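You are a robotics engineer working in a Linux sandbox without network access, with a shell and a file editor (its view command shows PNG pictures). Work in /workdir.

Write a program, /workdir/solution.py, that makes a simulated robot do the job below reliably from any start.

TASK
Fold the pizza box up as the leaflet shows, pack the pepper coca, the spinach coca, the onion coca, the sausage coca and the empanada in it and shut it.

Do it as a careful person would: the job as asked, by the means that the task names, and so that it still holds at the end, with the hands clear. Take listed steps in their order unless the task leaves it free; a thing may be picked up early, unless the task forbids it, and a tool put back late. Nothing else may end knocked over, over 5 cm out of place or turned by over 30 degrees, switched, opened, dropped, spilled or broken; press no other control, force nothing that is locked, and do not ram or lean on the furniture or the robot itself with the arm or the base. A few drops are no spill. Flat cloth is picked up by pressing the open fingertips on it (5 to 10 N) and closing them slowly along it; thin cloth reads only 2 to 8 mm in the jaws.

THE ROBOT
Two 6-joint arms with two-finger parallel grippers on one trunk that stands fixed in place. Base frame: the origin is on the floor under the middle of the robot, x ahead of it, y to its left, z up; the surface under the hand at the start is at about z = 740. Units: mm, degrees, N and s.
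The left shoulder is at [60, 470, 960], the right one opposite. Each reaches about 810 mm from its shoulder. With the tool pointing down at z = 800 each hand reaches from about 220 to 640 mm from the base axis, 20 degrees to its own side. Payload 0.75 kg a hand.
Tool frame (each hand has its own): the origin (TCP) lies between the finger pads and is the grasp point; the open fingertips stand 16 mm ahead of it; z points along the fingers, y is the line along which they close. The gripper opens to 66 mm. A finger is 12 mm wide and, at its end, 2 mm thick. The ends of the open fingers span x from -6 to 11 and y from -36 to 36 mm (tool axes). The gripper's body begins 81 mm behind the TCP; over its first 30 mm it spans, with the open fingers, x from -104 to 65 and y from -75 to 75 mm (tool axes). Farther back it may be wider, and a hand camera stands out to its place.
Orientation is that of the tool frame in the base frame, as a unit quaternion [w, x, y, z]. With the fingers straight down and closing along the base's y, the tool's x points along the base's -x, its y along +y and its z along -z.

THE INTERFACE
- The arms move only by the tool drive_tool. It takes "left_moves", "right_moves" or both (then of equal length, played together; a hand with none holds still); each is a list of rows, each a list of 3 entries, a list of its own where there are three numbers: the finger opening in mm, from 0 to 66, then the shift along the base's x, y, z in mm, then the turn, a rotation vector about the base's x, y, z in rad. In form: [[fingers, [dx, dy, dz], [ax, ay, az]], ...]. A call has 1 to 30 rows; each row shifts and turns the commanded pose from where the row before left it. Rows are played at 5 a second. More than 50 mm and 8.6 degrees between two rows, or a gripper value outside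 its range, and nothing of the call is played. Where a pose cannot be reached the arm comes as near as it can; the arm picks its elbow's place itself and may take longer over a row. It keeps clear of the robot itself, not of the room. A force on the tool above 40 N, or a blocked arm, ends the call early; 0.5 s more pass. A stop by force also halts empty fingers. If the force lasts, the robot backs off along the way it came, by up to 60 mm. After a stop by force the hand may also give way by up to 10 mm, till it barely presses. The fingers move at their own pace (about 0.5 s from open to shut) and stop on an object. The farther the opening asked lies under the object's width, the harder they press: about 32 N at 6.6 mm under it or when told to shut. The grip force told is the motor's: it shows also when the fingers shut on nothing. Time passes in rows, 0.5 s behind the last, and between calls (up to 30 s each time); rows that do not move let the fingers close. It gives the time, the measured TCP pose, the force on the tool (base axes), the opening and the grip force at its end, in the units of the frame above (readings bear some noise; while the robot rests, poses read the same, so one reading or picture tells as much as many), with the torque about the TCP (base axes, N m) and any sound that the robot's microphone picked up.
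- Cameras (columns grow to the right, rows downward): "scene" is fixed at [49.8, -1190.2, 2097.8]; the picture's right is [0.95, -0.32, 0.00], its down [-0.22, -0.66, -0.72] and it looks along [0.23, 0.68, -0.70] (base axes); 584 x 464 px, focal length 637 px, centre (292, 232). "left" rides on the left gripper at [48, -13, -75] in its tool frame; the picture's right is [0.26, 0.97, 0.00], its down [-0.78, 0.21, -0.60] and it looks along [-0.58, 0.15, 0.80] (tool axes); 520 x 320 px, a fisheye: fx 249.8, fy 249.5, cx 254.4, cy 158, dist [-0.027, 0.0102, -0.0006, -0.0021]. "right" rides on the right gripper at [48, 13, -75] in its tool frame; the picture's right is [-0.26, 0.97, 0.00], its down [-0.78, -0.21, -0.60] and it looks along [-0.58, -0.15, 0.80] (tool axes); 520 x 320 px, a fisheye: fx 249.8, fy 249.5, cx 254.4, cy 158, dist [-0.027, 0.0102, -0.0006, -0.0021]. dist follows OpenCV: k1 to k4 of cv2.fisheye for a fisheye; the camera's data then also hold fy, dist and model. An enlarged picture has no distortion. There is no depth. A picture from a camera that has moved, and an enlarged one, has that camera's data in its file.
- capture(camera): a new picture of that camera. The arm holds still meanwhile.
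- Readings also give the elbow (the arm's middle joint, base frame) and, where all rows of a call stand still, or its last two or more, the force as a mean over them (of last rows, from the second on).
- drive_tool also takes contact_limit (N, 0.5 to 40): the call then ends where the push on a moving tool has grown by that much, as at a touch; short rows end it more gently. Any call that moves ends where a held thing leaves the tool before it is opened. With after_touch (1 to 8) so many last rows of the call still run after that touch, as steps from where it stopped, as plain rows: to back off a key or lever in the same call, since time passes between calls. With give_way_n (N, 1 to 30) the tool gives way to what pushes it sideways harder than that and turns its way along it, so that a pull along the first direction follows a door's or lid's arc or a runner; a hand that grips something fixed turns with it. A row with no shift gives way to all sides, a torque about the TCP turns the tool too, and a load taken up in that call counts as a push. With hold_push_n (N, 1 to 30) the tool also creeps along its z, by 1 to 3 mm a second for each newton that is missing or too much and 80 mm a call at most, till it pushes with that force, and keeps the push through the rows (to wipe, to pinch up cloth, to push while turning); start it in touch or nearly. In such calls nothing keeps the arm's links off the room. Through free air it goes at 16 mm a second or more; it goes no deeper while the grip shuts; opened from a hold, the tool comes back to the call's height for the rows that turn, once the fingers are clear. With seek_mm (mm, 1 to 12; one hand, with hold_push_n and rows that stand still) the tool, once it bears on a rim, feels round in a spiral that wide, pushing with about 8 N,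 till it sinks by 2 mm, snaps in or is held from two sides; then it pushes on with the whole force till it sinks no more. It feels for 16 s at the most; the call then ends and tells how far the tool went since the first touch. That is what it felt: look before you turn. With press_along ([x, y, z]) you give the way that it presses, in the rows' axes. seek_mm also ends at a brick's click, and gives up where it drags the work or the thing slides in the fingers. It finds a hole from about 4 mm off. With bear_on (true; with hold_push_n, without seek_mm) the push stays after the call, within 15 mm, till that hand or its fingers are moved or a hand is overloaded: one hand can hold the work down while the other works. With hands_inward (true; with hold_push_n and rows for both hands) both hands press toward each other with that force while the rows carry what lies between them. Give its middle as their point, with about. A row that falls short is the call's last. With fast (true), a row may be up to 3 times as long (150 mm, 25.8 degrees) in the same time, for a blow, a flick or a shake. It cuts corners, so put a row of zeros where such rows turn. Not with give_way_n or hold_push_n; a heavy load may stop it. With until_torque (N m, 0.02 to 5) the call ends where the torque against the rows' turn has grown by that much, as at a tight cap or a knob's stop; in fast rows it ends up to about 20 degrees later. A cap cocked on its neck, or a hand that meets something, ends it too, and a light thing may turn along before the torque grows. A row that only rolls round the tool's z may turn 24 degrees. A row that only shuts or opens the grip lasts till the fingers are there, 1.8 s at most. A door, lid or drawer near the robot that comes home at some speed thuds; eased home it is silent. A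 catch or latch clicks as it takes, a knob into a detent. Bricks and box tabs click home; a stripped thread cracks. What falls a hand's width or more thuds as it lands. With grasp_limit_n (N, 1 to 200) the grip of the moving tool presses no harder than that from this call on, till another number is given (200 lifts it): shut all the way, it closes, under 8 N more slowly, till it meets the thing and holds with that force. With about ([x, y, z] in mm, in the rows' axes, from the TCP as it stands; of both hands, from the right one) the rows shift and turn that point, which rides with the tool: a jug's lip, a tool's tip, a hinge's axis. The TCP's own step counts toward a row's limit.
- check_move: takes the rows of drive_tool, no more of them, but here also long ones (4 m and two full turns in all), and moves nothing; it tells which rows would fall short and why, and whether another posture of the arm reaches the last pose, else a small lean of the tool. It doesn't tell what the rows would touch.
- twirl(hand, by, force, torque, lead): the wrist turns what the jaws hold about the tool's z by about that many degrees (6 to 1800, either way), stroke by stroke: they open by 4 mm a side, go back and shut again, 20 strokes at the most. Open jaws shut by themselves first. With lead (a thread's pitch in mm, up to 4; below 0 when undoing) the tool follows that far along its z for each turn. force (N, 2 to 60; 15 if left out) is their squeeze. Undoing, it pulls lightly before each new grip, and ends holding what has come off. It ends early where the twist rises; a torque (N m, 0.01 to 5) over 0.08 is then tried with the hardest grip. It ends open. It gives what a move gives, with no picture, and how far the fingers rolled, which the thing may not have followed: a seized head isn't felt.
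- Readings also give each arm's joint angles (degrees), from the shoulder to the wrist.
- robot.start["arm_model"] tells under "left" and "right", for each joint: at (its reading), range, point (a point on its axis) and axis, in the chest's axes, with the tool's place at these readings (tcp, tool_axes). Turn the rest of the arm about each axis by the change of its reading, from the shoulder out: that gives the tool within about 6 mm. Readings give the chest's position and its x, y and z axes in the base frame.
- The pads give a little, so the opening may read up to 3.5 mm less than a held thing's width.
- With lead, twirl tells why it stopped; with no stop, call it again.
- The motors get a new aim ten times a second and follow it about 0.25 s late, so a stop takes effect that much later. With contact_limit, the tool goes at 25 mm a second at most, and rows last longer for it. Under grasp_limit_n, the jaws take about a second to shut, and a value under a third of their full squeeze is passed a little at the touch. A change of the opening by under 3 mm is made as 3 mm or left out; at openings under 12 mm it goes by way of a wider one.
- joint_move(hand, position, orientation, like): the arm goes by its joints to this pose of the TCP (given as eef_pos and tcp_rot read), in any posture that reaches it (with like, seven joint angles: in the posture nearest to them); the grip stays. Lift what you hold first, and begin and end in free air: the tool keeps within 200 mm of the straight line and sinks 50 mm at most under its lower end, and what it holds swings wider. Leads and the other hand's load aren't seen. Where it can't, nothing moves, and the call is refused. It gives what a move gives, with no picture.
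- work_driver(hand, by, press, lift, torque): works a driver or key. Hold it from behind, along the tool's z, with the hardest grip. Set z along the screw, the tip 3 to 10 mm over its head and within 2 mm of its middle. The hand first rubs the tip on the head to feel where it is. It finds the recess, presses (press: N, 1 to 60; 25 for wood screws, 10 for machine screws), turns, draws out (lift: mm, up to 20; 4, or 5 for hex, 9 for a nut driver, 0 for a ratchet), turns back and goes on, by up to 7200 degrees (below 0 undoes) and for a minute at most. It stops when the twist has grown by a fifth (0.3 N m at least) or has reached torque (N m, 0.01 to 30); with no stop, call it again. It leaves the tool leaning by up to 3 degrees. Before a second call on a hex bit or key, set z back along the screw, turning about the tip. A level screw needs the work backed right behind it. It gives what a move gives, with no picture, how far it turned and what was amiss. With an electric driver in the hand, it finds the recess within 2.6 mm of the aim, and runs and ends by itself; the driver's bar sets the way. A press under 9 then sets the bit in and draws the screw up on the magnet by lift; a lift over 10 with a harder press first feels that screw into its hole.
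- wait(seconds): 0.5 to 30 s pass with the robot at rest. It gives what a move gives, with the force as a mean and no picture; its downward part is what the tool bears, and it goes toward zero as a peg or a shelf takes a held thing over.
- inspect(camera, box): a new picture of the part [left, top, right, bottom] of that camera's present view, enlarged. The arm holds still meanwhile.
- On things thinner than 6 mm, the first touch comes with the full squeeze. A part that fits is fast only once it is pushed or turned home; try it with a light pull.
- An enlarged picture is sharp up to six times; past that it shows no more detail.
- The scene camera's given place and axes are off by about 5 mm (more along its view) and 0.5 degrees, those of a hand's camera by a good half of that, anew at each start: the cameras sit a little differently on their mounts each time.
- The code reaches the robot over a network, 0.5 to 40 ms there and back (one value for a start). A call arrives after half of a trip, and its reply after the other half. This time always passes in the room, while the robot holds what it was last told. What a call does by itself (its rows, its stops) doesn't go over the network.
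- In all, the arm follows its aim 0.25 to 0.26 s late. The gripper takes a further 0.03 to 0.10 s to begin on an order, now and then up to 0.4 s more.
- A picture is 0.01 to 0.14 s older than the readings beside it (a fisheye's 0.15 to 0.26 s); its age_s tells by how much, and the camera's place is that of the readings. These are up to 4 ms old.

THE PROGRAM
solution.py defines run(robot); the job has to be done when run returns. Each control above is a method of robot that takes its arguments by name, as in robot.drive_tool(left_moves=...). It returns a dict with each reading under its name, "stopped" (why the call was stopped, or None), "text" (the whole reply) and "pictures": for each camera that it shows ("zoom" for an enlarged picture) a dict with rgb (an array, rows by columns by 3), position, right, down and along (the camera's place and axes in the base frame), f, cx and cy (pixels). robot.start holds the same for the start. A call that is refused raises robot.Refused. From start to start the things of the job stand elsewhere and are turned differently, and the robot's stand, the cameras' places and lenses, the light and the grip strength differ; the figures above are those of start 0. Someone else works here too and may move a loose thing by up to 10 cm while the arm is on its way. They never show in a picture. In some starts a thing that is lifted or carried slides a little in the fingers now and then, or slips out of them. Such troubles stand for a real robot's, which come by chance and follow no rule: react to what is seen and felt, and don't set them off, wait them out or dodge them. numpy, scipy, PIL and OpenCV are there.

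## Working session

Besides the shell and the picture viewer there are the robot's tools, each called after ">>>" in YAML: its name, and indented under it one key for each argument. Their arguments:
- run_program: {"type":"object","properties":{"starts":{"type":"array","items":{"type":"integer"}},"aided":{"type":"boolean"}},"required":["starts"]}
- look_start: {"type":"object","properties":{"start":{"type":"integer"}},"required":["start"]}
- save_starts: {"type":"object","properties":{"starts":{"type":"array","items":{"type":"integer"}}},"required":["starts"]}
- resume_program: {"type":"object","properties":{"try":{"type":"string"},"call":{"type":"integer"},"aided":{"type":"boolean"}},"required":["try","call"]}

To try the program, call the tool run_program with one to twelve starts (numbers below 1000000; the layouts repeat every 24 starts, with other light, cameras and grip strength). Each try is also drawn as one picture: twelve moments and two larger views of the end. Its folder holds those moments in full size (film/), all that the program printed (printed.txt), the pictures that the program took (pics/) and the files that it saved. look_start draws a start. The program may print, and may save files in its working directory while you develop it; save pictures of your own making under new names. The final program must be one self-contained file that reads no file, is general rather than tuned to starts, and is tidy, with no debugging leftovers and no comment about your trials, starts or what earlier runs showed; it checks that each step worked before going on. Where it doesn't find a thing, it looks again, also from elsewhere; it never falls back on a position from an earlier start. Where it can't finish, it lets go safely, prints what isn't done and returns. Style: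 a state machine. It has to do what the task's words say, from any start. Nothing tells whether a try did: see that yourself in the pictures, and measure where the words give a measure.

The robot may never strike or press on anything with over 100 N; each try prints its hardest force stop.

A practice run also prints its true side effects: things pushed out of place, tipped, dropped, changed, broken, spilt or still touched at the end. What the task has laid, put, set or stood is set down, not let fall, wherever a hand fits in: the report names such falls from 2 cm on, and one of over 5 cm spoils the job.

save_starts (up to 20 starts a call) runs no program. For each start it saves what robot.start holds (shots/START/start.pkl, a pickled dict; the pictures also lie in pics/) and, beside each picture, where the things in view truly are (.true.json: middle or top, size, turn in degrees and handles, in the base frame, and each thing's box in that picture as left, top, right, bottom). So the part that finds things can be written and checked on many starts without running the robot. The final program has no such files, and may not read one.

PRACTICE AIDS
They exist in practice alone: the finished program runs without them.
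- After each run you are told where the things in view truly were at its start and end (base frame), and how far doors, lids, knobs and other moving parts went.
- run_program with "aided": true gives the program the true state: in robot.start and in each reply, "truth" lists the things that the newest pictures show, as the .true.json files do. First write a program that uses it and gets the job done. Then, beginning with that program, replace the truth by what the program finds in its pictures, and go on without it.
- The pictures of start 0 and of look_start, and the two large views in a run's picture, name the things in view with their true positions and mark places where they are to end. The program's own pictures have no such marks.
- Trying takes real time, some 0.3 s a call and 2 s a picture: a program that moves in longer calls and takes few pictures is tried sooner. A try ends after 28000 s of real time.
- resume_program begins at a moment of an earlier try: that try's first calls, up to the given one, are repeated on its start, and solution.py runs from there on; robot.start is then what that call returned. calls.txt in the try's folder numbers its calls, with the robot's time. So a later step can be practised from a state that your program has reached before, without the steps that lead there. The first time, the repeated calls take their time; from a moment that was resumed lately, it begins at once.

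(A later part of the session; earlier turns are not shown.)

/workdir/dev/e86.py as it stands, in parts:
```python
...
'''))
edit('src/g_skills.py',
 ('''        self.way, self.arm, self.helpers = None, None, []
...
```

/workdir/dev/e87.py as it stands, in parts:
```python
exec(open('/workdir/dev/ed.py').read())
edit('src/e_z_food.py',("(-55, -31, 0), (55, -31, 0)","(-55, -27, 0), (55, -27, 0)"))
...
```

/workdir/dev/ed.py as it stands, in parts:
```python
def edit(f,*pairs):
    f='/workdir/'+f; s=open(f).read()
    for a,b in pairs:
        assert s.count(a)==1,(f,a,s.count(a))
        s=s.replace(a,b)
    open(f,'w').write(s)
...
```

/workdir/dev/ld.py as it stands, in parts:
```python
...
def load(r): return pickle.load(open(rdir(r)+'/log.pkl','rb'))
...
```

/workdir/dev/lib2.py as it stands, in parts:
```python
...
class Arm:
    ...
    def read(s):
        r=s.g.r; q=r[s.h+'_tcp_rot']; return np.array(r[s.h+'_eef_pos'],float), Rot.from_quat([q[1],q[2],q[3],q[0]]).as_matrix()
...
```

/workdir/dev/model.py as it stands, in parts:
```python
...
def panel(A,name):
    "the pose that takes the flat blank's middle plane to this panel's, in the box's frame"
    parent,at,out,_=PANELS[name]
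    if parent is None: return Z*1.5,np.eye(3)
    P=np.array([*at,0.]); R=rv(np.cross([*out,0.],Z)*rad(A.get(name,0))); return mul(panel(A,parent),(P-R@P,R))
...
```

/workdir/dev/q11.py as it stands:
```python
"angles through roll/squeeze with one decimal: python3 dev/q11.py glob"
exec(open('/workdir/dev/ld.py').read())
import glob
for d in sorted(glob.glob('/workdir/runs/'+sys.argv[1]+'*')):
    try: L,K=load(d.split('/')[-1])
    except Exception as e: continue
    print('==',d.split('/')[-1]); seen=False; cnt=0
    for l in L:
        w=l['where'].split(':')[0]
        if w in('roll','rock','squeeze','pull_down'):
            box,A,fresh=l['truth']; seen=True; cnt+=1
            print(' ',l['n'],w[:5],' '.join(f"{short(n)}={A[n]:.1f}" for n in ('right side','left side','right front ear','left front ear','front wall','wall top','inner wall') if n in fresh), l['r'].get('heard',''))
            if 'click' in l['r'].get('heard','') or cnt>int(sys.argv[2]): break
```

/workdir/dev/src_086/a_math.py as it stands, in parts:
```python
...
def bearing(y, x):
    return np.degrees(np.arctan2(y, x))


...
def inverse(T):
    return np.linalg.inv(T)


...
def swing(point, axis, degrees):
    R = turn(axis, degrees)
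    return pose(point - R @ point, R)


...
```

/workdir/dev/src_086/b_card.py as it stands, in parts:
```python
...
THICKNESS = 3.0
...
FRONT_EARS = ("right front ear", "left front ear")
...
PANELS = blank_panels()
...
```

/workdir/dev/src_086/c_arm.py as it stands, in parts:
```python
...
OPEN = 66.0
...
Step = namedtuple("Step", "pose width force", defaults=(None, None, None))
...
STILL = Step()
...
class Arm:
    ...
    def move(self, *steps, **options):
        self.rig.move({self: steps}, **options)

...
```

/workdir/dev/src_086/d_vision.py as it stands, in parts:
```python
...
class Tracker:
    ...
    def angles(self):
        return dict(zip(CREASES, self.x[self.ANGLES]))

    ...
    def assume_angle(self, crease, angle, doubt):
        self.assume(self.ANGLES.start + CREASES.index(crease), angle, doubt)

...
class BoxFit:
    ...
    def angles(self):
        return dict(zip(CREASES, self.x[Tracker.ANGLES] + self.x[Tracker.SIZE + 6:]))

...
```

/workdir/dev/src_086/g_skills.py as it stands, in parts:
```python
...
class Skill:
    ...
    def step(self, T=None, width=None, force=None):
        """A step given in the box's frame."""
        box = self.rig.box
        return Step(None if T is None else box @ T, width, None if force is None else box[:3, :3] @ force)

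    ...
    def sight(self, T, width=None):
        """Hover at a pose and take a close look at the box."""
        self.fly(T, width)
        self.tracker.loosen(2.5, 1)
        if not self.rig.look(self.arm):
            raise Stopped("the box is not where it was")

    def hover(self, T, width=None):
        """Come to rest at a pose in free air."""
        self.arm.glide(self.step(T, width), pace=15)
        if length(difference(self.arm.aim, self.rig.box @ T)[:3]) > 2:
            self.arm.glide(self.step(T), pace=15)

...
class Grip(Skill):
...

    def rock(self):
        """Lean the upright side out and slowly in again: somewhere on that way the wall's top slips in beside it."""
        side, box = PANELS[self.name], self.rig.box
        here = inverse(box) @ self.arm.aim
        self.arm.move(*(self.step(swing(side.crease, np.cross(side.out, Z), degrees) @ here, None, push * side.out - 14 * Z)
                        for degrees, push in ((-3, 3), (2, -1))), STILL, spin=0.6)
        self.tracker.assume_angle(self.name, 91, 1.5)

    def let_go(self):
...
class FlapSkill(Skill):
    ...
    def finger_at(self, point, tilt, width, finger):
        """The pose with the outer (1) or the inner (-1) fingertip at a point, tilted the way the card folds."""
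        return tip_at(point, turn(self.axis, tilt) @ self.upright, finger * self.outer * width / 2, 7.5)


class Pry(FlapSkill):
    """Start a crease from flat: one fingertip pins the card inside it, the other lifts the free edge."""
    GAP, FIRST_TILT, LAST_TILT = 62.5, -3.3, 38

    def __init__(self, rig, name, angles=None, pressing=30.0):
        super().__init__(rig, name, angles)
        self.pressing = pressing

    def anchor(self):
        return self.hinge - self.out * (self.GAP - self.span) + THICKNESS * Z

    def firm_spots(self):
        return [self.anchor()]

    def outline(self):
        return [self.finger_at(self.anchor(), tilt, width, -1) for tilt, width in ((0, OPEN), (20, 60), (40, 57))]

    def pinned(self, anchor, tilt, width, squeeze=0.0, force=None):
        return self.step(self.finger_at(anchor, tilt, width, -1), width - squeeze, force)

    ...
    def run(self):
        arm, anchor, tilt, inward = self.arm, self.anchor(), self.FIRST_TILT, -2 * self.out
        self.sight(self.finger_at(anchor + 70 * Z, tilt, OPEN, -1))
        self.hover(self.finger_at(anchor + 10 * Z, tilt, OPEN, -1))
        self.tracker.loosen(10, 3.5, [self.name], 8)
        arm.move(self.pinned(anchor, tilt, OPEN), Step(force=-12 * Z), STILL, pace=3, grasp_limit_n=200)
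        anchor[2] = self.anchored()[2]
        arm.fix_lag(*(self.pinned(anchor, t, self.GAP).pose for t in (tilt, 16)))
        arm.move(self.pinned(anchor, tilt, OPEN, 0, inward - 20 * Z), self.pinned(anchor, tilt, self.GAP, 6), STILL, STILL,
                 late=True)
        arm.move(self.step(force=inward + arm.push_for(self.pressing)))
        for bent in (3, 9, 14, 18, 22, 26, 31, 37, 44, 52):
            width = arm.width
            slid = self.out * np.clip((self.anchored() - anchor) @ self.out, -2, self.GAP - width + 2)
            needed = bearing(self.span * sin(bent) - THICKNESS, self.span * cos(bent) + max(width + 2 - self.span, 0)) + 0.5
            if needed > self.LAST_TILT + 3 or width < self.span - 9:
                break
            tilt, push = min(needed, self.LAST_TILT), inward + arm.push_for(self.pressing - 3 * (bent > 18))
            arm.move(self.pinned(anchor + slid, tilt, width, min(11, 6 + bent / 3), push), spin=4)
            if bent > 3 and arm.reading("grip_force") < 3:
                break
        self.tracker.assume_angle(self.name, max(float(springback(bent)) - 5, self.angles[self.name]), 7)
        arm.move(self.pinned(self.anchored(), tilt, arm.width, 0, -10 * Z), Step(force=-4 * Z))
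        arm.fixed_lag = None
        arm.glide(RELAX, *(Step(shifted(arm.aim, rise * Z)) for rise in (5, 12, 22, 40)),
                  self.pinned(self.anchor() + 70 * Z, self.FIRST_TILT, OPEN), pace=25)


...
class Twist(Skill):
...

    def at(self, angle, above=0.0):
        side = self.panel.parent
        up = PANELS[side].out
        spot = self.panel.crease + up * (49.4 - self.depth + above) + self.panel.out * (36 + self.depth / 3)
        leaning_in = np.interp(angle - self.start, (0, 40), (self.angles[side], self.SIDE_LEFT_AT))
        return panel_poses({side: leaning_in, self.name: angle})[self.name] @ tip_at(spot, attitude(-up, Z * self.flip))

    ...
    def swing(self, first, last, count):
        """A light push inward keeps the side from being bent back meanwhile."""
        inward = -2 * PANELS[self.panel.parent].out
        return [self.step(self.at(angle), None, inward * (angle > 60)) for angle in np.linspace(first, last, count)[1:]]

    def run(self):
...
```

```bash
cd /workdir; python3 dev/q12.py 084 085 086 >/dev/null; python3 - <<'EOF'
import pickle,numpy as np
R=pickle.load(open('/tmp/pries.pkl','rb'))
S=[r for r in R if r['name'] in('RS','LS')]
for r in sorted(S,key=lambda r:r['out']*(1 if r['arm']=='r' else -1)): print(f"{r['arm']}{r['out']:.0f}/R{r['reach']:.0f}>{r['mx']:.0f}"+'!'*r['st'],end='  ')
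EOF
```

```text
l89/R571>42  l88/R599>9!  r-85/R620>31  r-84/R615>35!  r-81/R552>20!  r-80/R624>31  r-80/R564>23!  r-80/R589>33  l80/R576>18!  r-78/R631>25  r-78/R632>21  l78/R591>34  r-76/R586>34  r-75/R606>34  r-75/R560>27  r-75/R597>24  r-75/R586>33  r-74/R577>38  r-71/R573>28  r-71/R614>29!  r-70/R595>37  l70/R591>23  r-69/R588>30  r-69/R619>28  l69/R601>29  l68/R596>2!  r-68/R619>30  r-68/R596>29  r-67/R626>39  r-65/R609>38  r-65/R605>31  r-65/R595>29  r-64/R638>32  r-63/R605>31  r-62/R608>32  r-62/R598>38  r-61/R595>32  l61/R541>36  l59/R580>17!  r-58/R616>30  l58/R611>40  r-57/R601>32  l57/R609>37  r-57/R576>18  l54/R621>21  l53/R623>21  l53/R593>20  l44/R598>38  r-44/R605>34  l39/R580>36  r-36/R598>35  l36/R592>8  l36/R592>38  r-35/R604>4  l35/R573>17!  l33/R583>8  l33/R593>35  l32/R578>36  l32/R586>36  l31/R585>17  l30/R590>8  r79/R548>28  r90/R550>28  l-95/R553>30  l-108/R516>30  l-108/R512>31  r110/R492>26!  r113/R484>36  l-121/R445>0!  l-121/R447>22!  l-125/R443>25  l-125/R457>33  l-125/R455>26!  l-127/R417>13  l-128/R421>9  l-130/R413>39!  l-130/R419>34  l-133/R413>32  l-137/R445>2!  l-137/R449>23!  l-139/R400>34  l-140/R387>36  l-141/R418>34  l-142/R355>34  l-142/R429>42  l-143/R391>35  r143/R397>35  l-144/R419>48!  l-150/R389>37  l-151/R393>36  l-154/R350>3  l-154/R351>36  l-155/R341>3!  l-155/R353>37  l-155/R340>3!  l-155/R367>32!  l-155/R348>3!  l-155/R343>8!  l-156/R369>36  l-157/R361>0!  l-157/R367>0  l-160/R422>35  l-160/R273>36  r164/R414>39  l-168/R347>36  
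```

```bash
cd /workdir; grep -h "HEARD" runs/08[0-9]*/say.txt | awk '{$1="";print}' | sed 's/:[0-9]*//' | sort | uniq -c | sort -rn; grep -c "lock_front>lock_front" runs/08[0-9]*/say.txt | grep -v ":0"; for r in 086_start43 086_start47; do python3 dev/q11.py $r 75 | awk 'NR>12' | grep -v "pull_" | cut -c1-100 | head -24; done
```

```text
     15  HEARD fly<inspect<recover thud
      7  HEARD pull_down<squeeze click, click
      3  HEARD squeeze click, click
      3  HEARD park<make_way<fly thud
      3  HEARD fly<aim_at_food thud
      2  HEARD fly<inspect<perform thud
      2  HEARD call<pull_down<squeeze click, click
      1  HEARD click, click
      1  HEARD call<squeeze click, click
runs/086_start31/say.txt:3
runs/086_start43/say.txt:3
  326 squee RS=91.0 LS=91.7 RFE=89.6 LFE=89.6 FW=89.9 WT=70.3 IW=109.7 
  331 squee RS=91.0 LS=91.7 RFE=89.6 LFE=89.6 FW=90.0 WT=70.2 IW=109.8 
  351 roll RS=90.9 LS=90.1 RFE=89.7 LFE=89.5 FW=88.3 WT=74.5 IW=87.2 
  352 rock RS=90.9 LS=91.6 RFE=89.6 LFE=89.6 FW=88.4 WT=74.9 IW=87.9 
  353 squee RS=90.9 LS=91.7 RFE=89.6 LFE=89.6 FW=90.0 WT=69.6 IW=110.5 
  354 squee RS=90.9 LS=91.7 RFE=89.6 LFE=89.6 FW=90.0 WT=70.1 IW=109.9 
  359 squee RS=90.9 LS=91.7 RFE=89.6 LFE=89.6 FW=90.0 WT=70.2 IW=109.9 
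  364 squee RS=90.9 LS=91.7 RFE=89.6 LFE=89.6 FW=90.0 WT=70.0 IW=110.0 
  384 roll RS=90.8 LS=90.3 RFE=89.7 LFE=89.6 FW=88.5 WT=75.5 IW=88.5 
  385 rock RS=90.8 LS=91.5 RFE=89.6 LFE=89.6 FW=88.5 WT=75.6 IW=88.6 
  386 squee RS=90.8 LS=91.7 RFE=89.6 LFE=89.6 FW=90.0 WT=69.2 IW=110.9 
  387 squee RS=90.8 LS=91.7 RFE=89.6 LFE=89.6 FW=90.0 WT=69.8 IW=110.3 
  392 squee RS=90.8 LS=91.7 RFE=89.6 LFE=89.6 FW=89.9 WT=70.4 IW=109.7 
  397 squee RS=90.8 LS=91.7 RFE=89.6 LFE=89.6 FW=90.0 WT=70.1 IW=109.9 
  338 squee RS=91.4 LS=91.7 RFE=89.6 LFE=89.6 FW=90.0 WT=69.7 IW=110.3 
  343 squee RS=91.4 LS=91.7 RFE=89.6 LFE=89.6 FW=90.0 WT=70.2 IW=109.9 
  373 roll RS=91.4 LS=90.3 LFE=89.5 FW=88.4 WT=74.0 IW=89.1 
  374 rock RS=91.4 LS=91.6 LFE=89.6 FW=88.5 WT=74.5 IW=89.2 
  375 squee RS=91.4 LS=91.7 LFE=89.6 FW=90.0 WT=69.2 IW=110.8 
  376 squee RS=91.4 LS=91.7 LFE=89.6 FW=90.0 WT=69.7 IW=110.3 
  381 squee RS=91.4 LS=91.7 LFE=89.6 FW=90.0 WT=70.2 IW=109.9 
  386 squee RS=91.4 LS=91.7 LFE=89.6 FW=90.0 WT=70.2 IW=109.9 
  406 roll RS=91.3 LS=90.7 RFE=89.6 LFE=89.5 FW=88.4 WT=74.3 IW=88.3 
  407 rock RS=91.3 LS=91.6 RFE=89.6 LFE=89.6 FW=88.4 WT=74.2 IW=88.4 
  408 squee RS=91.3 LS=91.7 RFE=89.6 LFE=89.6 FW=90.0 WT=69.3 IW=110.7 
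  409 squee RS=91.3 LS=91.7 RFE=89.6 LFE=89.6 FW=90.0 WT=69.7 IW=110.3 
  414 squee RS=91.3 LS=91.7 RFE=89.6 LFE=89.6 FW=90.0 WT=70.0 IW=110.0 
  419 squee RS=91.3 LS=91.7 RFE=89.6 LFE=89.6 FW=90.0 WT=70.1 IW=109.9 
  437 roll RS=91.3 LS=90.5 RFE=89.6 LFE=89.5 FW=88.4 WT=73.5 IW=89.3 
  438 rock RS=91.3 LS=91.7 RFE=89.6 LFE=89.6 FW=88.4 WT=73.7 IW=89.0 
  439 squee RS=91.3 LS=91.7 RFE=89.6 LFE=89.6 FW=90.0 WT=69.2 IW=110.9 
  440 squee RS=91.3 LS=91.7 RFE=89.6 LFE=89.6 FW=90.0 WT=69.8 IW=110.3 
  445 squee RS=91.3 LS=91.7 RFE=89.6 LFE=89.6 FW=90.0 WT=70.1 IW=109.9 
  450 squee RS=91.3 LS=91.7 RFE=89.6 LFE=89.6 FW=90.0 WT=70.1 IW=109.9 
  471 roll RS=91.2 LS=90.4 RFE=90.0 LFE=89.7 FW=88.4 WT=75.1 IW=87.7 
```

```bash
cd /workdir; grep -H "thud" runs/08[0-9]*/say.txt | sed 's/runs\///; s/say.txt://' | cut -c1-70 | tr '\n' ';'; cat src/i_lid.py
```

```text
084_start0/568 HEARD fly:1200<inspect<recover thud;084_start12/316 HEARD fly:1200<inspect<perform thud;084_start14/659 HEARD fly:1200<aim_at_food thud;084_start14/670 HEARD fly:1200<inspect<recover thud;084_start14/682 HEARD fly:1200<inspect<recover thud;084_start14/745 HEARD fly:1200<inspect<recover thud;084_start14/786 HEARD fly:1200<inspect<recover thud;084_start14/830 HEARD fly:1200<inspect<recover thud;084_start14/853 HEARD fly:1200<inspect<recover thud;084_start18/258 HEARD fly:1200<inspect<perform thud;084_start18/321 HEARD fly:1200<inspect<recover thud;084_start19/85 HEARD park:1211<make_way<fly thud;084_start19/127 HEARD park:1211<make_way<fly thud;084_start19/142 HEARD park:1211<make_way<fly thud;084_start19/156 HEARD fly:1200<inspect<recover thud;084_start19/170 HEARD fly:1200<inspect<recover thud;084_start4/312 HEARD fly:1200<inspect<recover thud;084_start4/357 HEARD fly:1200<inspect<recover thud;084_start4/371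 HEARD fly:1200<inspect<recover thud;084_start4/383 HEARD fly:1200<inspect<recover thud;084_start4/399 HEARD fly:1200<aim_at_food thud;084_start4/426 HEARD fly:1200<aim_at_food thud;084_start5/277 HEARD fly:1200<inspect<recover thud;

# ---------------------------------------------------------------- the lid

class RaiseLid(Skill):
    """Bend the back wall up by lifting the lid at a wing, while the other hand holds the base down."""
    WIDTH, GOAL, SECONDS = 30.0, 60.0, 30

    def __init__(self, rig, angles=None):
        super().__init__(rig, angles)
        self.start = self.angles.get("back wall", 0)
        self.helpers, self.raises = [Hold(rig, grid((0, -40, 40), (15, -10, 40)), angles=angles)], ["back wall"]

    def ways(self):
        for name, flip, tipped in product(WINGS, (1, -1), (0, -15, 15)):
            yield abs(tipped) / 50, name, flip, tipped

    def setup(self, name, flip, tipped):
        self.name, self.flip, self.tipped = name, flip, tipped

    def at(self, angle):
        """The hand stays about upright while the wing turns between its fingers."""
        wing, bent = PANELS[self.name], self.angles[self.name]
        spot = placed(panel_poses({"back wall": angle, self.name: bent})[self.name], wing.crease + 25 * wing.out + 10 * Y)
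        R = panel_poses({"back wall": 0.1 * angle, self.name: bent})[self.name][:3, :3]
        return tip_at(spot, R @ attitude(Y * sin(self.tipped) - wing.out * cos(self.tipped), Z * self.flip))

    def outline(self):
        return [self.at(angle) for angle in np.linspace(self.start, self.GOAL, 4)]

    def run(self):
        rig, arm, (holder,) = self.rig, self.arm, self.helpers
        holder.take()
        self.sight(backed(self.at(self.start), 75), 40)
        self.angles = rig.angles
        self.hover(backed(self.at(self.start), 30), self.WIDTH)
        arm.move(self.step(self.at(self.start)), pace=10)
        arm.move(Step(width=0), STILL, grasp_limit_n=200)
        rest = springback(self.GOAL) - 3
        self.tracker.loosen(3, 1.5, [self.name], 3)
        self.tracker.assume_angle("back wall", rest, 9)
        self.tracker.assume_angle("lid", 0, 4)
        arm.move(*(self.step(self.at(angle)) for angle in np.linspace(self.start, self.GOAL, 13)[1:]), STILL)
        rig.wait(self.SECONDS)
        arm.move(*(self.step(self.at(angle)) for angle in np.linspace(self.GOAL, rest, 8)[1:]))
        arm.glide(Step(width=40), STILL, self.step(backed(self.at(rest), 80)), pace=30)
        holder.lift_off()


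class Brace(Skill):
    """Hold the box by pressing on the top of its front, from ahead of it so that the lid can come down."""
    WIDTH = 45.0

    def ways(self):
        return [(0, 45), (0.1, 50), (0.2, 40)]

    def setup(self, tipped):
        self.pressing = tip_at(np.array([0, -89, 54]), leaning(Y, tipped), x=7.7)

    def outline(self):
        return [self.pressing]

    def take(self):
        self.sight(shifted(self.pressing, 70 * Z))
        self.hover(shifted(self.pressing, 8 * Z))
        self.arm.move(self.step(self.pressing), Step(force=-8 * Z), pace=4)
        self.arm.holding = True


class Tuck(Skill):
    """Bend the flap in with the pad of one finger and lead it down behind the front, then press the lid shut."""
    BERTH = 10
    # the lid's angle and the flap's
    PATH = ((70, 66), (70, 72), (71, 78), (71, 84), (72, 90), (72, 95), (72, 100), (72, 104), (75, 104), (78, 104), (80, 103))

    def ways(self):
        for flip, tipped in product((1, -1), (12, 18)):
            yield tipped / 40, flip, tipped

    def setup(self, flip, tipped):
        self.flip, self.rotation = flip, attitude(lean(Y, tipped), Y * flip)

    def front_finger_at(self, point):
        return tip_at(point, self.rotation, -self.flip * OPEN / 2)

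    def at(self, lid, flap, off=0.0):
        T = panel_poses({"back wall": 89, "lid": lid, FLAP: flap})[FLAP]
        return self.front_finger_at(placed(T, PANELS[FLAP].crease + 23 * Y - (THICKNESS / 2 + off) * Z))

    def on_lid(self):
        return self.front_finger_at(np.array([0, -66, 54]))

    def outline(self):
        return [self.at(62, 60, 30), self.at(*self.PATH[-1]), self.on_lid()]

    def taken_by(self, main, box):
        return main.arm.cloud([box @ main.backstop], main.WIDTH)

    def take(self):
        """Come over from the front's top and take the lid's spring on the flap."""
        arm, lid, flap = self.arm, self.rig.angles["lid"], self.rig.angles[FLAP]
        here, ahead = inverse(self.rig.box) @ arm.aim, shifted(self.at(lid, flap, 30), 20 * Z)
        arm.glide(RELAX, self.step(shifted(here, 15 * Z - 10 * Y)), self.step(shifted(here, 25 * Z - 55 * Y)),
                  self.step(pose(ahead[:3, 3] - 85 * Y, here[:3, :3]), OPEN), pace=30)
        arm.glide(*arm.route(self.rig.box @ shifted(ahead, -30 * Y)), pace=30)
        self.rig.look(arm)
        lid, self.rest = self.rig.angles["lid"], self.rig.angles[FLAP]
        self.hover(self.at(lid, self.rest, 18))
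        arm.move(self.step(self.at(lid, self.rest)), self.step(self.at(max(lid + 4, 66), self.rest + 5), None, -Z), pace=5)

    def run(self):
        rig, arm = self.rig, self.arm
        pushes = [0.08 * max(flap - self.rest, 0) for _, flap in self.PATH]
        for row, push in zip(self.PATH, pushes):
            rig.move({arm: [self.step(self.at(*row), None, push * Y - 2 * Z)], arm.other: [self.step(force=-push * Y)]}, 5)
        here = inverse(rig.box) @ arm.aim
        rig.move({arm: [RELAX, self.step(shifted(here, 5 * Z - 15 * Y)), self.step(shifted(here, 60 * Z - 15 * Y))],
                  arm.other: [RELAX]}, 10)
        arm.glide(self.step(shifted(self.on_lid(), 55 * Z)), pace=30)
        arm.move(self.step(self.on_lid(), None, -3 * Z), Step(force=-10 * Z), pace=6)
        rig.wait(30)
        self.lift_off()


class Shut(Skill):
    """Swing the lid over with one hand, which then backs the box while the other one tucks the flap in."""
    WIDTH, HANDED_OVER = 45.0, 58.0
    lookout = None

    def __init__(self, rig, angles=None):
        super().__init__(rig, angles)
        self.wall, self.lid = self.angles.get("back wall", 0), self.angles.get("lid", 0)
        self.helpers = [Brace(rig, angles), Tuck(rig, angles)]

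    def ways(self):
        return [(0, 55), (0.1, 60), (0.2, 65), (0.2, 50)]

    def setup(self, tipped):
        self.rotation = leaning(-Y, tipped)
        self.backstop = tip_at(np.array([0, 94, 42]), self.rotation, x=-2.6)

    def at(self, wall, lid, along, off=0.0):
        T = panel_poses({"back wall": wall, "lid": lid})["lid"]
        return tip_at(placed(T, PANELS["lid"].crease + along * Y - (THICKNESS / 2 + off) * Z), self.rotation)

    def path(self):
        """The poses and pushes that first raise the back wall and then bend the lid over."""
        first = np.interp(self.wall + self.lid, (40, 90), (160, 80))
        rows = [(self.at(wall, self.lid, min(first, np.interp(wall, (35, 50, 62, 76, 90), (160, 150, 130, 100, 80)))), -1.5 * Y)
                for wall in np.linspace(self.wall, 90, 8)]
        return rows + [(self.at(90, lid, 80 + lid / 5), -1.5 * Y - (lid > 40) * Z)
                       for lid in np.linspace(self.lid, self.HANDED_OVER, 7)[1:]]

    def approach(self):
        return self.at(self.wall, self.lid, np.interp(self.wall + self.lid, (40, 90), (160, 80)), 30)

    def outline(self):
        return [shifted(self.approach(), 50 * Y)] + [T for T, _ in self.path()[1::3]] + [self.backstop]

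    def run(self):
        rig, arm, (brace, tuck) = self.rig, self.arm, self.helpers
        brace.take()
        self.fly(shifted(self.approach(), 90 * Y + 20 * Z))
        self.hover(self.approach())
        for name, angle in (("back wall", 60), ("lid", 30)):
            self.tracker.assume_angle(name, angle, 25)
        arm.move(*(self.step(T, None, push) for T, push in self.path()), STILL, pace=15)
        self.tracker.loosen(2, 0.7, [FLAP], 3)
        self.tracker.assume_angles(dict.fromkeys(BACK_EARS + ("back wall",), (90, 1)))
        self.tracker.assume_angle("lid", self.HANDED_OVER + 6, 5)
        tuck.take()
        here = inverse(rig.box) @ arm.aim
        arm.glide(RELAX, self.step(shifted(here, 30 * Z + 10 * Y)), self.step(shifted(self.backstop, 70 * Z + 40 * Y)),
                  self.step(shifted(self.backstop, 25 * Y)), pace=30)
        self.hover(shifted(self.backstop, 6 * Y))
        arm.move(self.step(self.backstop), pace=3)
        self.tracker.loosen(5, 2)
        self.tracker.expect_either({"back wall": (88, 2), "lid": (93, 2), FLAP: (85, 2)},
                                   {"back wall": (60, 12), "lid": (55, 14), FLAP: (62, 10)})
        tuck.run()
        arm.glide(self.step(shifted(self.backstop, 40 * Y + 30 * Z)))
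```

```bash
cd /workdir; python3 dev/q11.py 086_start36 75 | awk 'NR>12' | grep -v "pull_" | cut -c1-100 | head -20; python3 dev/tr.py 086_start43 395 420 FW,WT,IW | cut -c1-140; sed -n '/fold_front/,$p' runs/086_start43/say.txt | cut -c1-140 | head -40
```

```text
  325 squee RS=91.8 LS=88.1 RFE=90.0 LFE=90.0 FW=90.5 WT=60.2 IW=119.2 
  364 roll RS=89.8 LS=91.7 RFE=89.5 LFE=89.6 FW=88.9 WT=49.0 IW=111.8 
  365 rock RS=91.8 LS=91.7 RFE=89.6 LFE=89.6 FW=89.3 WT=49.4 IW=114.5 
  366 squee RS=91.8 LS=91.8 RFE=90.0 LFE=90.0 FW=90.6 WT=57.1 IW=122.1 
  367 squee RS=91.8 LS=91.8 RFE=90.0 LFE=90.0 FW=90.5 WT=58.4 IW=120.4 
  372 squee RS=91.8 LS=91.8 RFE=90.0 LFE=90.0 FW=90.5 WT=59.9 IW=119.6 
  377 squee RS=91.8 LS=91.7 RFE=90.0 LFE=90.0 FW=90.5 WT=59.8 IW=119.5 
  397 roll RS=90.1 LS=91.2 RFE=89.5 LFE=89.6 FW=88.6 WT=45.5 IW=112.3 
  398 roll RS=90.1 LS=91.2 RFE=89.5 LFE=89.6 FW=88.7 WT=47.1 IW=112.2 
  399 rock RS=91.9 LS=91.2 RFE=89.6 LFE=89.6 FW=88.7 WT=47.2 IW=111.8 
  400 squee RS=91.9 LS=91.3 RFE=90.0 LFE=90.0 FW=90.6 WT=56.0 IW=123.0 
  401 squee RS=91.8 LS=91.3 RFE=90.0 LFE=90.0 FW=90.5 WT=58.7 IW=120.3 
  406 squee RS=91.8 LS=91.5 RFE=90.0 LFE=90.0 FW=90.5 WT=59.9 IW=119.5 
  411 squee RS=91.8 LS=91.6 RFE=90.0 LFE=90.0 FW=90.5 WT=59.9 IW=119.5 
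  431 roll RS=89.1 LS=90.9 RFE=89.5 LFE=89.6 FW=89.1 WT=49.4 IW=112.9 
  432 rock RS=91.6 LS=90.9 RFE=89.6 LFE=89.6 FW=89.2 WT=48.9 IW=114.5 
  433 squee RS=91.8 LS=91.0 RFE=89.9 LFE=90.0 FW=90.6 WT=57.2 IW=122.1 
  434 squee RS=91.8 LS=91.0 RFE=90.0 LFE=90.0 FW=90.5 WT=59.5 IW=119.9 
  439 squee RS=91.8 LS=91.2 RFE=90.0 LFE=90.0 FW=90.5 WT=60.0 IW=119.5 
  444 squee RS=91.8 LS=91.3 RFE=90.0 LFE=90.0 FW=90.5 WT=60.0 IW=119.4 
395 pull_down:2019 t1154 box 367 29 157 IW=110 WT=70 FW=90 |l [30 -88 19] miss[-5 -1 3] ff[0 0 -14] F[0 1 19] w8 G33
396 pull_down:2021 t1156 box 367 29 157 IW=110 WT=70 FW=90 |l [30 -88 18] miss[-5 -1 4] ff[0 0 -23] F[-8 5 13] w8 G33
397 squeeze:2009 t1159 box 366 29 157 IW=110 WT=70 FW=90 |l [30 -88 18] miss[-5 -1 3] ff[0 0 -9] F[-2 1 0] w9 G8
398 pull_down:2017 t1160 box 366 29 157 IW=100 WT=71 FW=89 |l [30 -86 21] miss[-5 -3 3] ff[0 0 0] F[0 2 -1] w15 G1
399 pull_down:2018 t1162 box 367 29 157 IW=110 WT=70 FW=90 |l [29 -88 21] miss[-4 0 2] ff[0 0 0] F[-2 2 0] w8 G20
400 pull_down:2019 t1163 box 367 29 157 IW=110 WT=70 FW=90 |l [29 -88 21] miss[-4 -1 1] ff[0 0 -14] F[0 -1 21] w8 G20
401 pull_down:2021 t1165 box 367 29 157 IW=110 WT=70 FW=90 |l [29 -88 20] miss[-4 -1 2] ff[0 0 -21] F[-7 5 12] w8 G20
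402 t1168 box 367 29 157 IW=109 WT=70 FW=90
403 let_go:1640 t1171 box 366 29 157 IW=109 WT=70 FW=90
407 hover:1494 t1179 box 366 29 157 IW=109 WT=70 FW=90 |l [3 -88 65] miss[0 0 0] ff[0 0 0] F[-1 0 2] w0 G25
408 hover:1496 t1180 box 366 29 157 IW=109 WT=70 FW=90 |l [6 -85 61] miss[0 0 0] ff[0 0 0] F[6 -4 0] w0 G25
409 t1183 box 367 28 157 IW=108 WT=70 FW=90 |l [4 -84 57] miss[0 -1 -1] ff[0 0 -22] F[-3 2 28] w0 G25
410 lift_off:1546 t1185 box 367 28 157 IW=108 WT=70 FW=90
414 hover:1494 t1188 box 367 28 157 IW=108 WT=70 FW=90 |l [6 -86 66] miss[0 0 0] ff[0 0 0] F[1 -1 2] w0 G26
415 hover:1496 t1189 box 367 28 157 IW=108 WT=70 FW=90 |l [4 -85 64] miss[0 0 0] ff[0 0 0] F[6 -3 0] w0 G25
416 t1192 box 367 28 157 IW=108 WT=70 FW=90 |l [3 -85 57] miss[1 0 -1] ff[0 0 -22] F[-4 4 29] w0 G25
417 lift_off:1546 t1194 box 367 28 157 IW=108 WT=70 FW=90
296 fold_ears>fold_front 365 41 158  err[-5  3  1]
340 fold_front>fold_front 366 33 159 FW=53 WT=37~2(54) IW=78~2(65) RFE=86~2(89) LFE=86~2(90) err[-5  0  1]
373 fold_front>fold_front 364 33 159 WT=37~2(54) IW=77~2(65) RFE=86~2(89) LFE=86~2(90) err[-4  2  1]
404 fold_front>fold_front 362 30 159 FW=90 WT=84~2(70) IW=96~2(109) RFE=90 LFE=90 err[-4  1  2]
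404 fold_front>lock_front 362 30 159 WT=84~2(70) IW=96~2(109) err[-4  1  2]
411 lock_front>lock_front 360 30 158 WT=84~2(70) IW=96~2(108) err[-7  2  1]
418 lock_front>lock_front 360 30 158 WT=84~2(70) IW=96~2(108) err[-7  2  1]
425 lock_front>lock_front 361 30 158 WT=84~2(70) IW=96~2(108) err[-6  2  1]
425 lock_front>fold_wings 361 30 158 WT=84~2(70) IW=96~2(108) err[-6  2  1]
437 fold_wings>fold_wings 418 57 179 WT=84~2(70) IW=96~2(107) err[-6  2  0]
449 STOP   row 2 (right):  at 40 N (the read
464 recover>fold_wings 422 63 181 WT=83~2(70) IW=96~3(106) err[-5  3  1]
484 fold_wings>fold_wings 421 62 182 WT=84(53) IW=100(66) RW=10(13) err[-5  2  1]
500 fold_wings>fold_wings 414 60 179 LW=2(0) err[-6  0  0]
519 fold_wings>fold_wings 421 67 171 LW=11 err[-5  1  1]
530 fold_wings>fold_wings 418 118 179 FW=90(50) WT=84(53) IW=101(65) err[-5  1  1]
549 fold_wings>fold_wings 416 119 179 RW=103 err[-6  1  0]
572 fold_wings>fold_wings 417 117 179 LW=99 err[-5  1  0]
572 fold_wings>fold_flap 417 117 179  err[-5  1  0]
594 fold_flap>fold_flap 418 131 178 WT=84(53) LF=9 err[-5  2  0]
612 fold_flap>fold_flap 414 133 180 WT=84(53) LF=60 err[-6  1  1]
612 fold_flap>raise_lid 414 133 180 WT=84(53) err[-6  1  1]
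633 raise_lid>raise_lid 420 137 181 IW=101(65) BW=23 err[-5  2  1]
633 raise_lid>pack 420 137 181 IW=101(65) err[-5  2  1]
633 pack>find_foods 420 137 181 IW=101(65) err[-5  2  1]
641 find_foods>pack 420 137 181 FW=89(50) WT=84(53) IW=101(65) err[-5  2  1]
654 pack>pack 383 20 181 IW=101(65) err[-4  1  1]
674 pack>pack 382 21 181 FW=89(50) WT=84(53) IW=101(65) err[-5  2  1]
695 pack>pack 382 22 181 FW=89(44) WT=84(55) IW=101(66) err[-5 -1  0]
718 pack>pack 382 24 182 FW=89(41) WT=84(55) IW=101(66) err[-5  1  1]
739 pack>pack 382 24 181 FW=89(41) WT=84(55) IW=101(66) err[-5  1  0]
760 pack>pack 382 24 181 FW=89(41) WT=84(55) IW=101(66) err[-5  1  0]
760 pack>check_tray 382 24 181 FW=89(41) WT=84(55) IW=101(66) err[-5  1  0]
763 check_tray>pack 382 24 181 FW=89(41) WT=84(55) IW=101(66) err[-5  1  0]
774 NOFIT 774 look:2367<carry
785 pack>pack 381 25 182 FW=89(41) WT=84(55) IW=101(66) err[-6  2  1]
785 pack>check_tray 381 25 182 FW=89(41) WT=84(55) IW=101(66) err[-6  2  1]
787 check_tray>shut 381 25 182 FW=89(41) WT=84(55) IW=101(66) err[-6  2  1]
826 shut>shut 380 27 181 IW=101(64) BW=88 L=94 LF=85(79) RBE=90(92) LBE=90(92) err[-6  1  0]
826 shut>finish 380 27 181 IW=101(64) err[-6  1  0]
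```

```bash
cd /workdir; cat dev/ed.py; cat > /tmp/e1.py <<'EOF'
exec(open('/workdir/dev/ed.py').read())
edit('src/g_skills.py',
('''    GAP, FIRST_TILT, LAST_TILT = 62.5, -3.3, 38

    def __init__(self, rig, name, angles=None, pressing=30.0):
        super().__init__(rig, name, angles)
        self.pressing = pressing

    def anchor(self):
        return self.hinge - self.out * (self.GAP - self.span) + THICKNESS * Z
''','''    INSIDE, LAST_TILT = 11.3, 38

    def __init__(self, rig, name, angles=None, pressing=30.0):
        super().__init__(rig, name, angles)
        self.pressing, self.gap = pressing, self.span + self.INSIDE
        self.opening = min(self.gap + 5, OPEN)
        self.first_tilt = -bearing(3.8, self.opening)

    def anchor(self):
        return self.hinge - self.out * self.INSIDE + THICKNESS * Z
'''),
('''for tilt, width in ((0, OPEN), (20, 60), (40, 57))]''','''for tilt, width in ((0, OPEN), (20, self.gap), (40, self.gap - 5))]'''),
('''        arm, anchor, tilt, inward = self.arm, self.anchor(), self.FIRST_TILT, -2 * self.out
        self.sight(self.finger_at(anchor + 70 * Z, tilt, OPEN, -1))
        self.hover(self.finger_at(anchor + 10 * Z, tilt, OPEN, -1))
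''','''        arm, anchor, tilt, opening, inward = self.arm, self.anchor(), self.first_tilt, self.opening, -2 * self.out
        self.sight(self.finger_at(anchor + 70 * Z, tilt, opening, -1))
        self.hover(self.finger_at(anchor + 10 * Z, tilt, opening, -1), opening)
'''),
('''arm.move(self.pinned(anchor, tilt, OPEN), Step(force=-12 * Z)''','''arm.move(self.pinned(anchor, tilt, opening), Step(force=-12 * Z)'''),
('''self.pinned(anchor, t, self.GAP).pose''','''self.pinned(anchor, t, self.gap).pose'''),
('''        arm.move(self.pinned(anchor, tilt, OPEN, 0, inward - 20 * Z), self.pinned(anchor, tilt, self.GAP, 6), STILL, STILL,''',
 '''        arm.move(self.pinned(anchor, tilt, opening, 0, inward - 20 * Z), self.pinned(anchor, tilt, self.gap, 6), STILL, STILL,'''),
('''-2, self.GAP - width + 2)''','''-2, self.gap - width + 2)'''),
('''self.pinned(self.anchor() + 70 * Z, self.FIRST_TILT, OPEN), pace=25)''','''self.pinned(self.anchor() + 70 * Z, self.first_tilt, OPEN), pace=25)'''),
('''    def rock(self):
        """Lean the upright side out and slowly in again: somewhere on that way the wall's top slips in beside it."""
        side, box = PANELS[self.name], self.rig.box
        here = inverse(box) @ self.arm.aim
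        self.arm.move(*(self.step(swing(side.crease, np.cross(side.out, Z), degrees) @ here, None, push * side.out - 14 * Z)
                        for degrees, push in ((-3, 3), (2, -1))), STILL, spin=0.6)
        self.tracker.assume_angle(self.name, 91, 1.5)
''','''    def sway(self, shares):
        """Steps that lean the upright side out (-1) or in (1) from where it is."""
        side, here = PANELS[self.name], inverse(self.rig.box) @ self.arm.aim
        here[:2, 3] = (inverse(self.rig.box) @ self.arm.pose)[:2, 3]
        return [self.step(swing(side.crease, np.cross(side.out, Z), 2.5 * (share - shares[0] * 0)) @ here, None, -3 * share * side.out - 14 * Z)
                for share in shares]
'''),
('''        leaning_in = np.interp(angle - self.start, (0, 40), (self.angles[side], self.SIDE_LEFT_AT))
''','''        leaning_in = np.interp(angle - self.start, (0, 40), (self.angles[side], self.SIDE_LEFT_AT - 4 * self.lifted(angle)))
'''),
('''    def at(self, angle, above=0.0):
        side = self.panel.parent
''','''    def lifted(self, angle):
        """A front ear is lifted over its slot, which would catch it."""
        return np.interp(angle, (100, 118), (self.name in FRONT_EARS, 0))

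    def at(self, angle, above=0.0):
        side = self.panel.parent
'''),
('''        inward = -2 * PANELS[self.panel.parent].out
        return [self.step(self.at(angle), None, inward * (angle > 60)) for angle in np.linspace(first, last, count)[1:]]
''','''        out = PANELS[self.panel.parent].out
        return [self.step(self.at(angle), None, (3 * self.lifted(angle) - 2) * (angle > 60) * out)
                for angle in np.linspace(first, last, count)[1:]]
'''))
EOF
python3 /tmp/e1.py; sed -n 1,145p src/a_math.py | grep -n "def " | tr '\n' ' '
```

```text
def edit(f,*pairs):
    f='/workdir/'+f; s=open(f).read()
    for a,b in pairs:
        assert s.count(a)==1,(f,a,s.count(a))
        s=s.replace(a,b)
    open(f,'w').write(s)
def between(f,a,b,new):
    f='/workdir/'+f; s=open(f).read(); i=s.index(a); j=s.index(b,i) if b else len(s); open(f,'w').write(s[:i]+new+s[j:])
36:def sin(degrees): 40:def cos(degrees): 44:def bearing(y, x): 48:def wrapped(degrees): 52:def length(v): 56:def unit(v): 61:def capped(v, most): 65:def turn(axis, degrees=1.0): 69:def pose(place=(0, 0, 0), rotation=np.eye(3)): 75:def planar(places, z=TABLE): 84:def inverse(T): 88:def placed(T, points): 95:def difference(a, b): 100:def nudged(T, change): 104:def shifted(T, shift): 108:def backed(T, distance): 113:def swing(point, axis, degrees): 118:def lean(toward, degrees): 123:def attitude(along, closing): 130:def leaning(toward, degrees): 135:def tip_at(point, R, y=0.0, x=2.5): 140:def grid(*axes): 144:def rectangle(long, wide): 
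```

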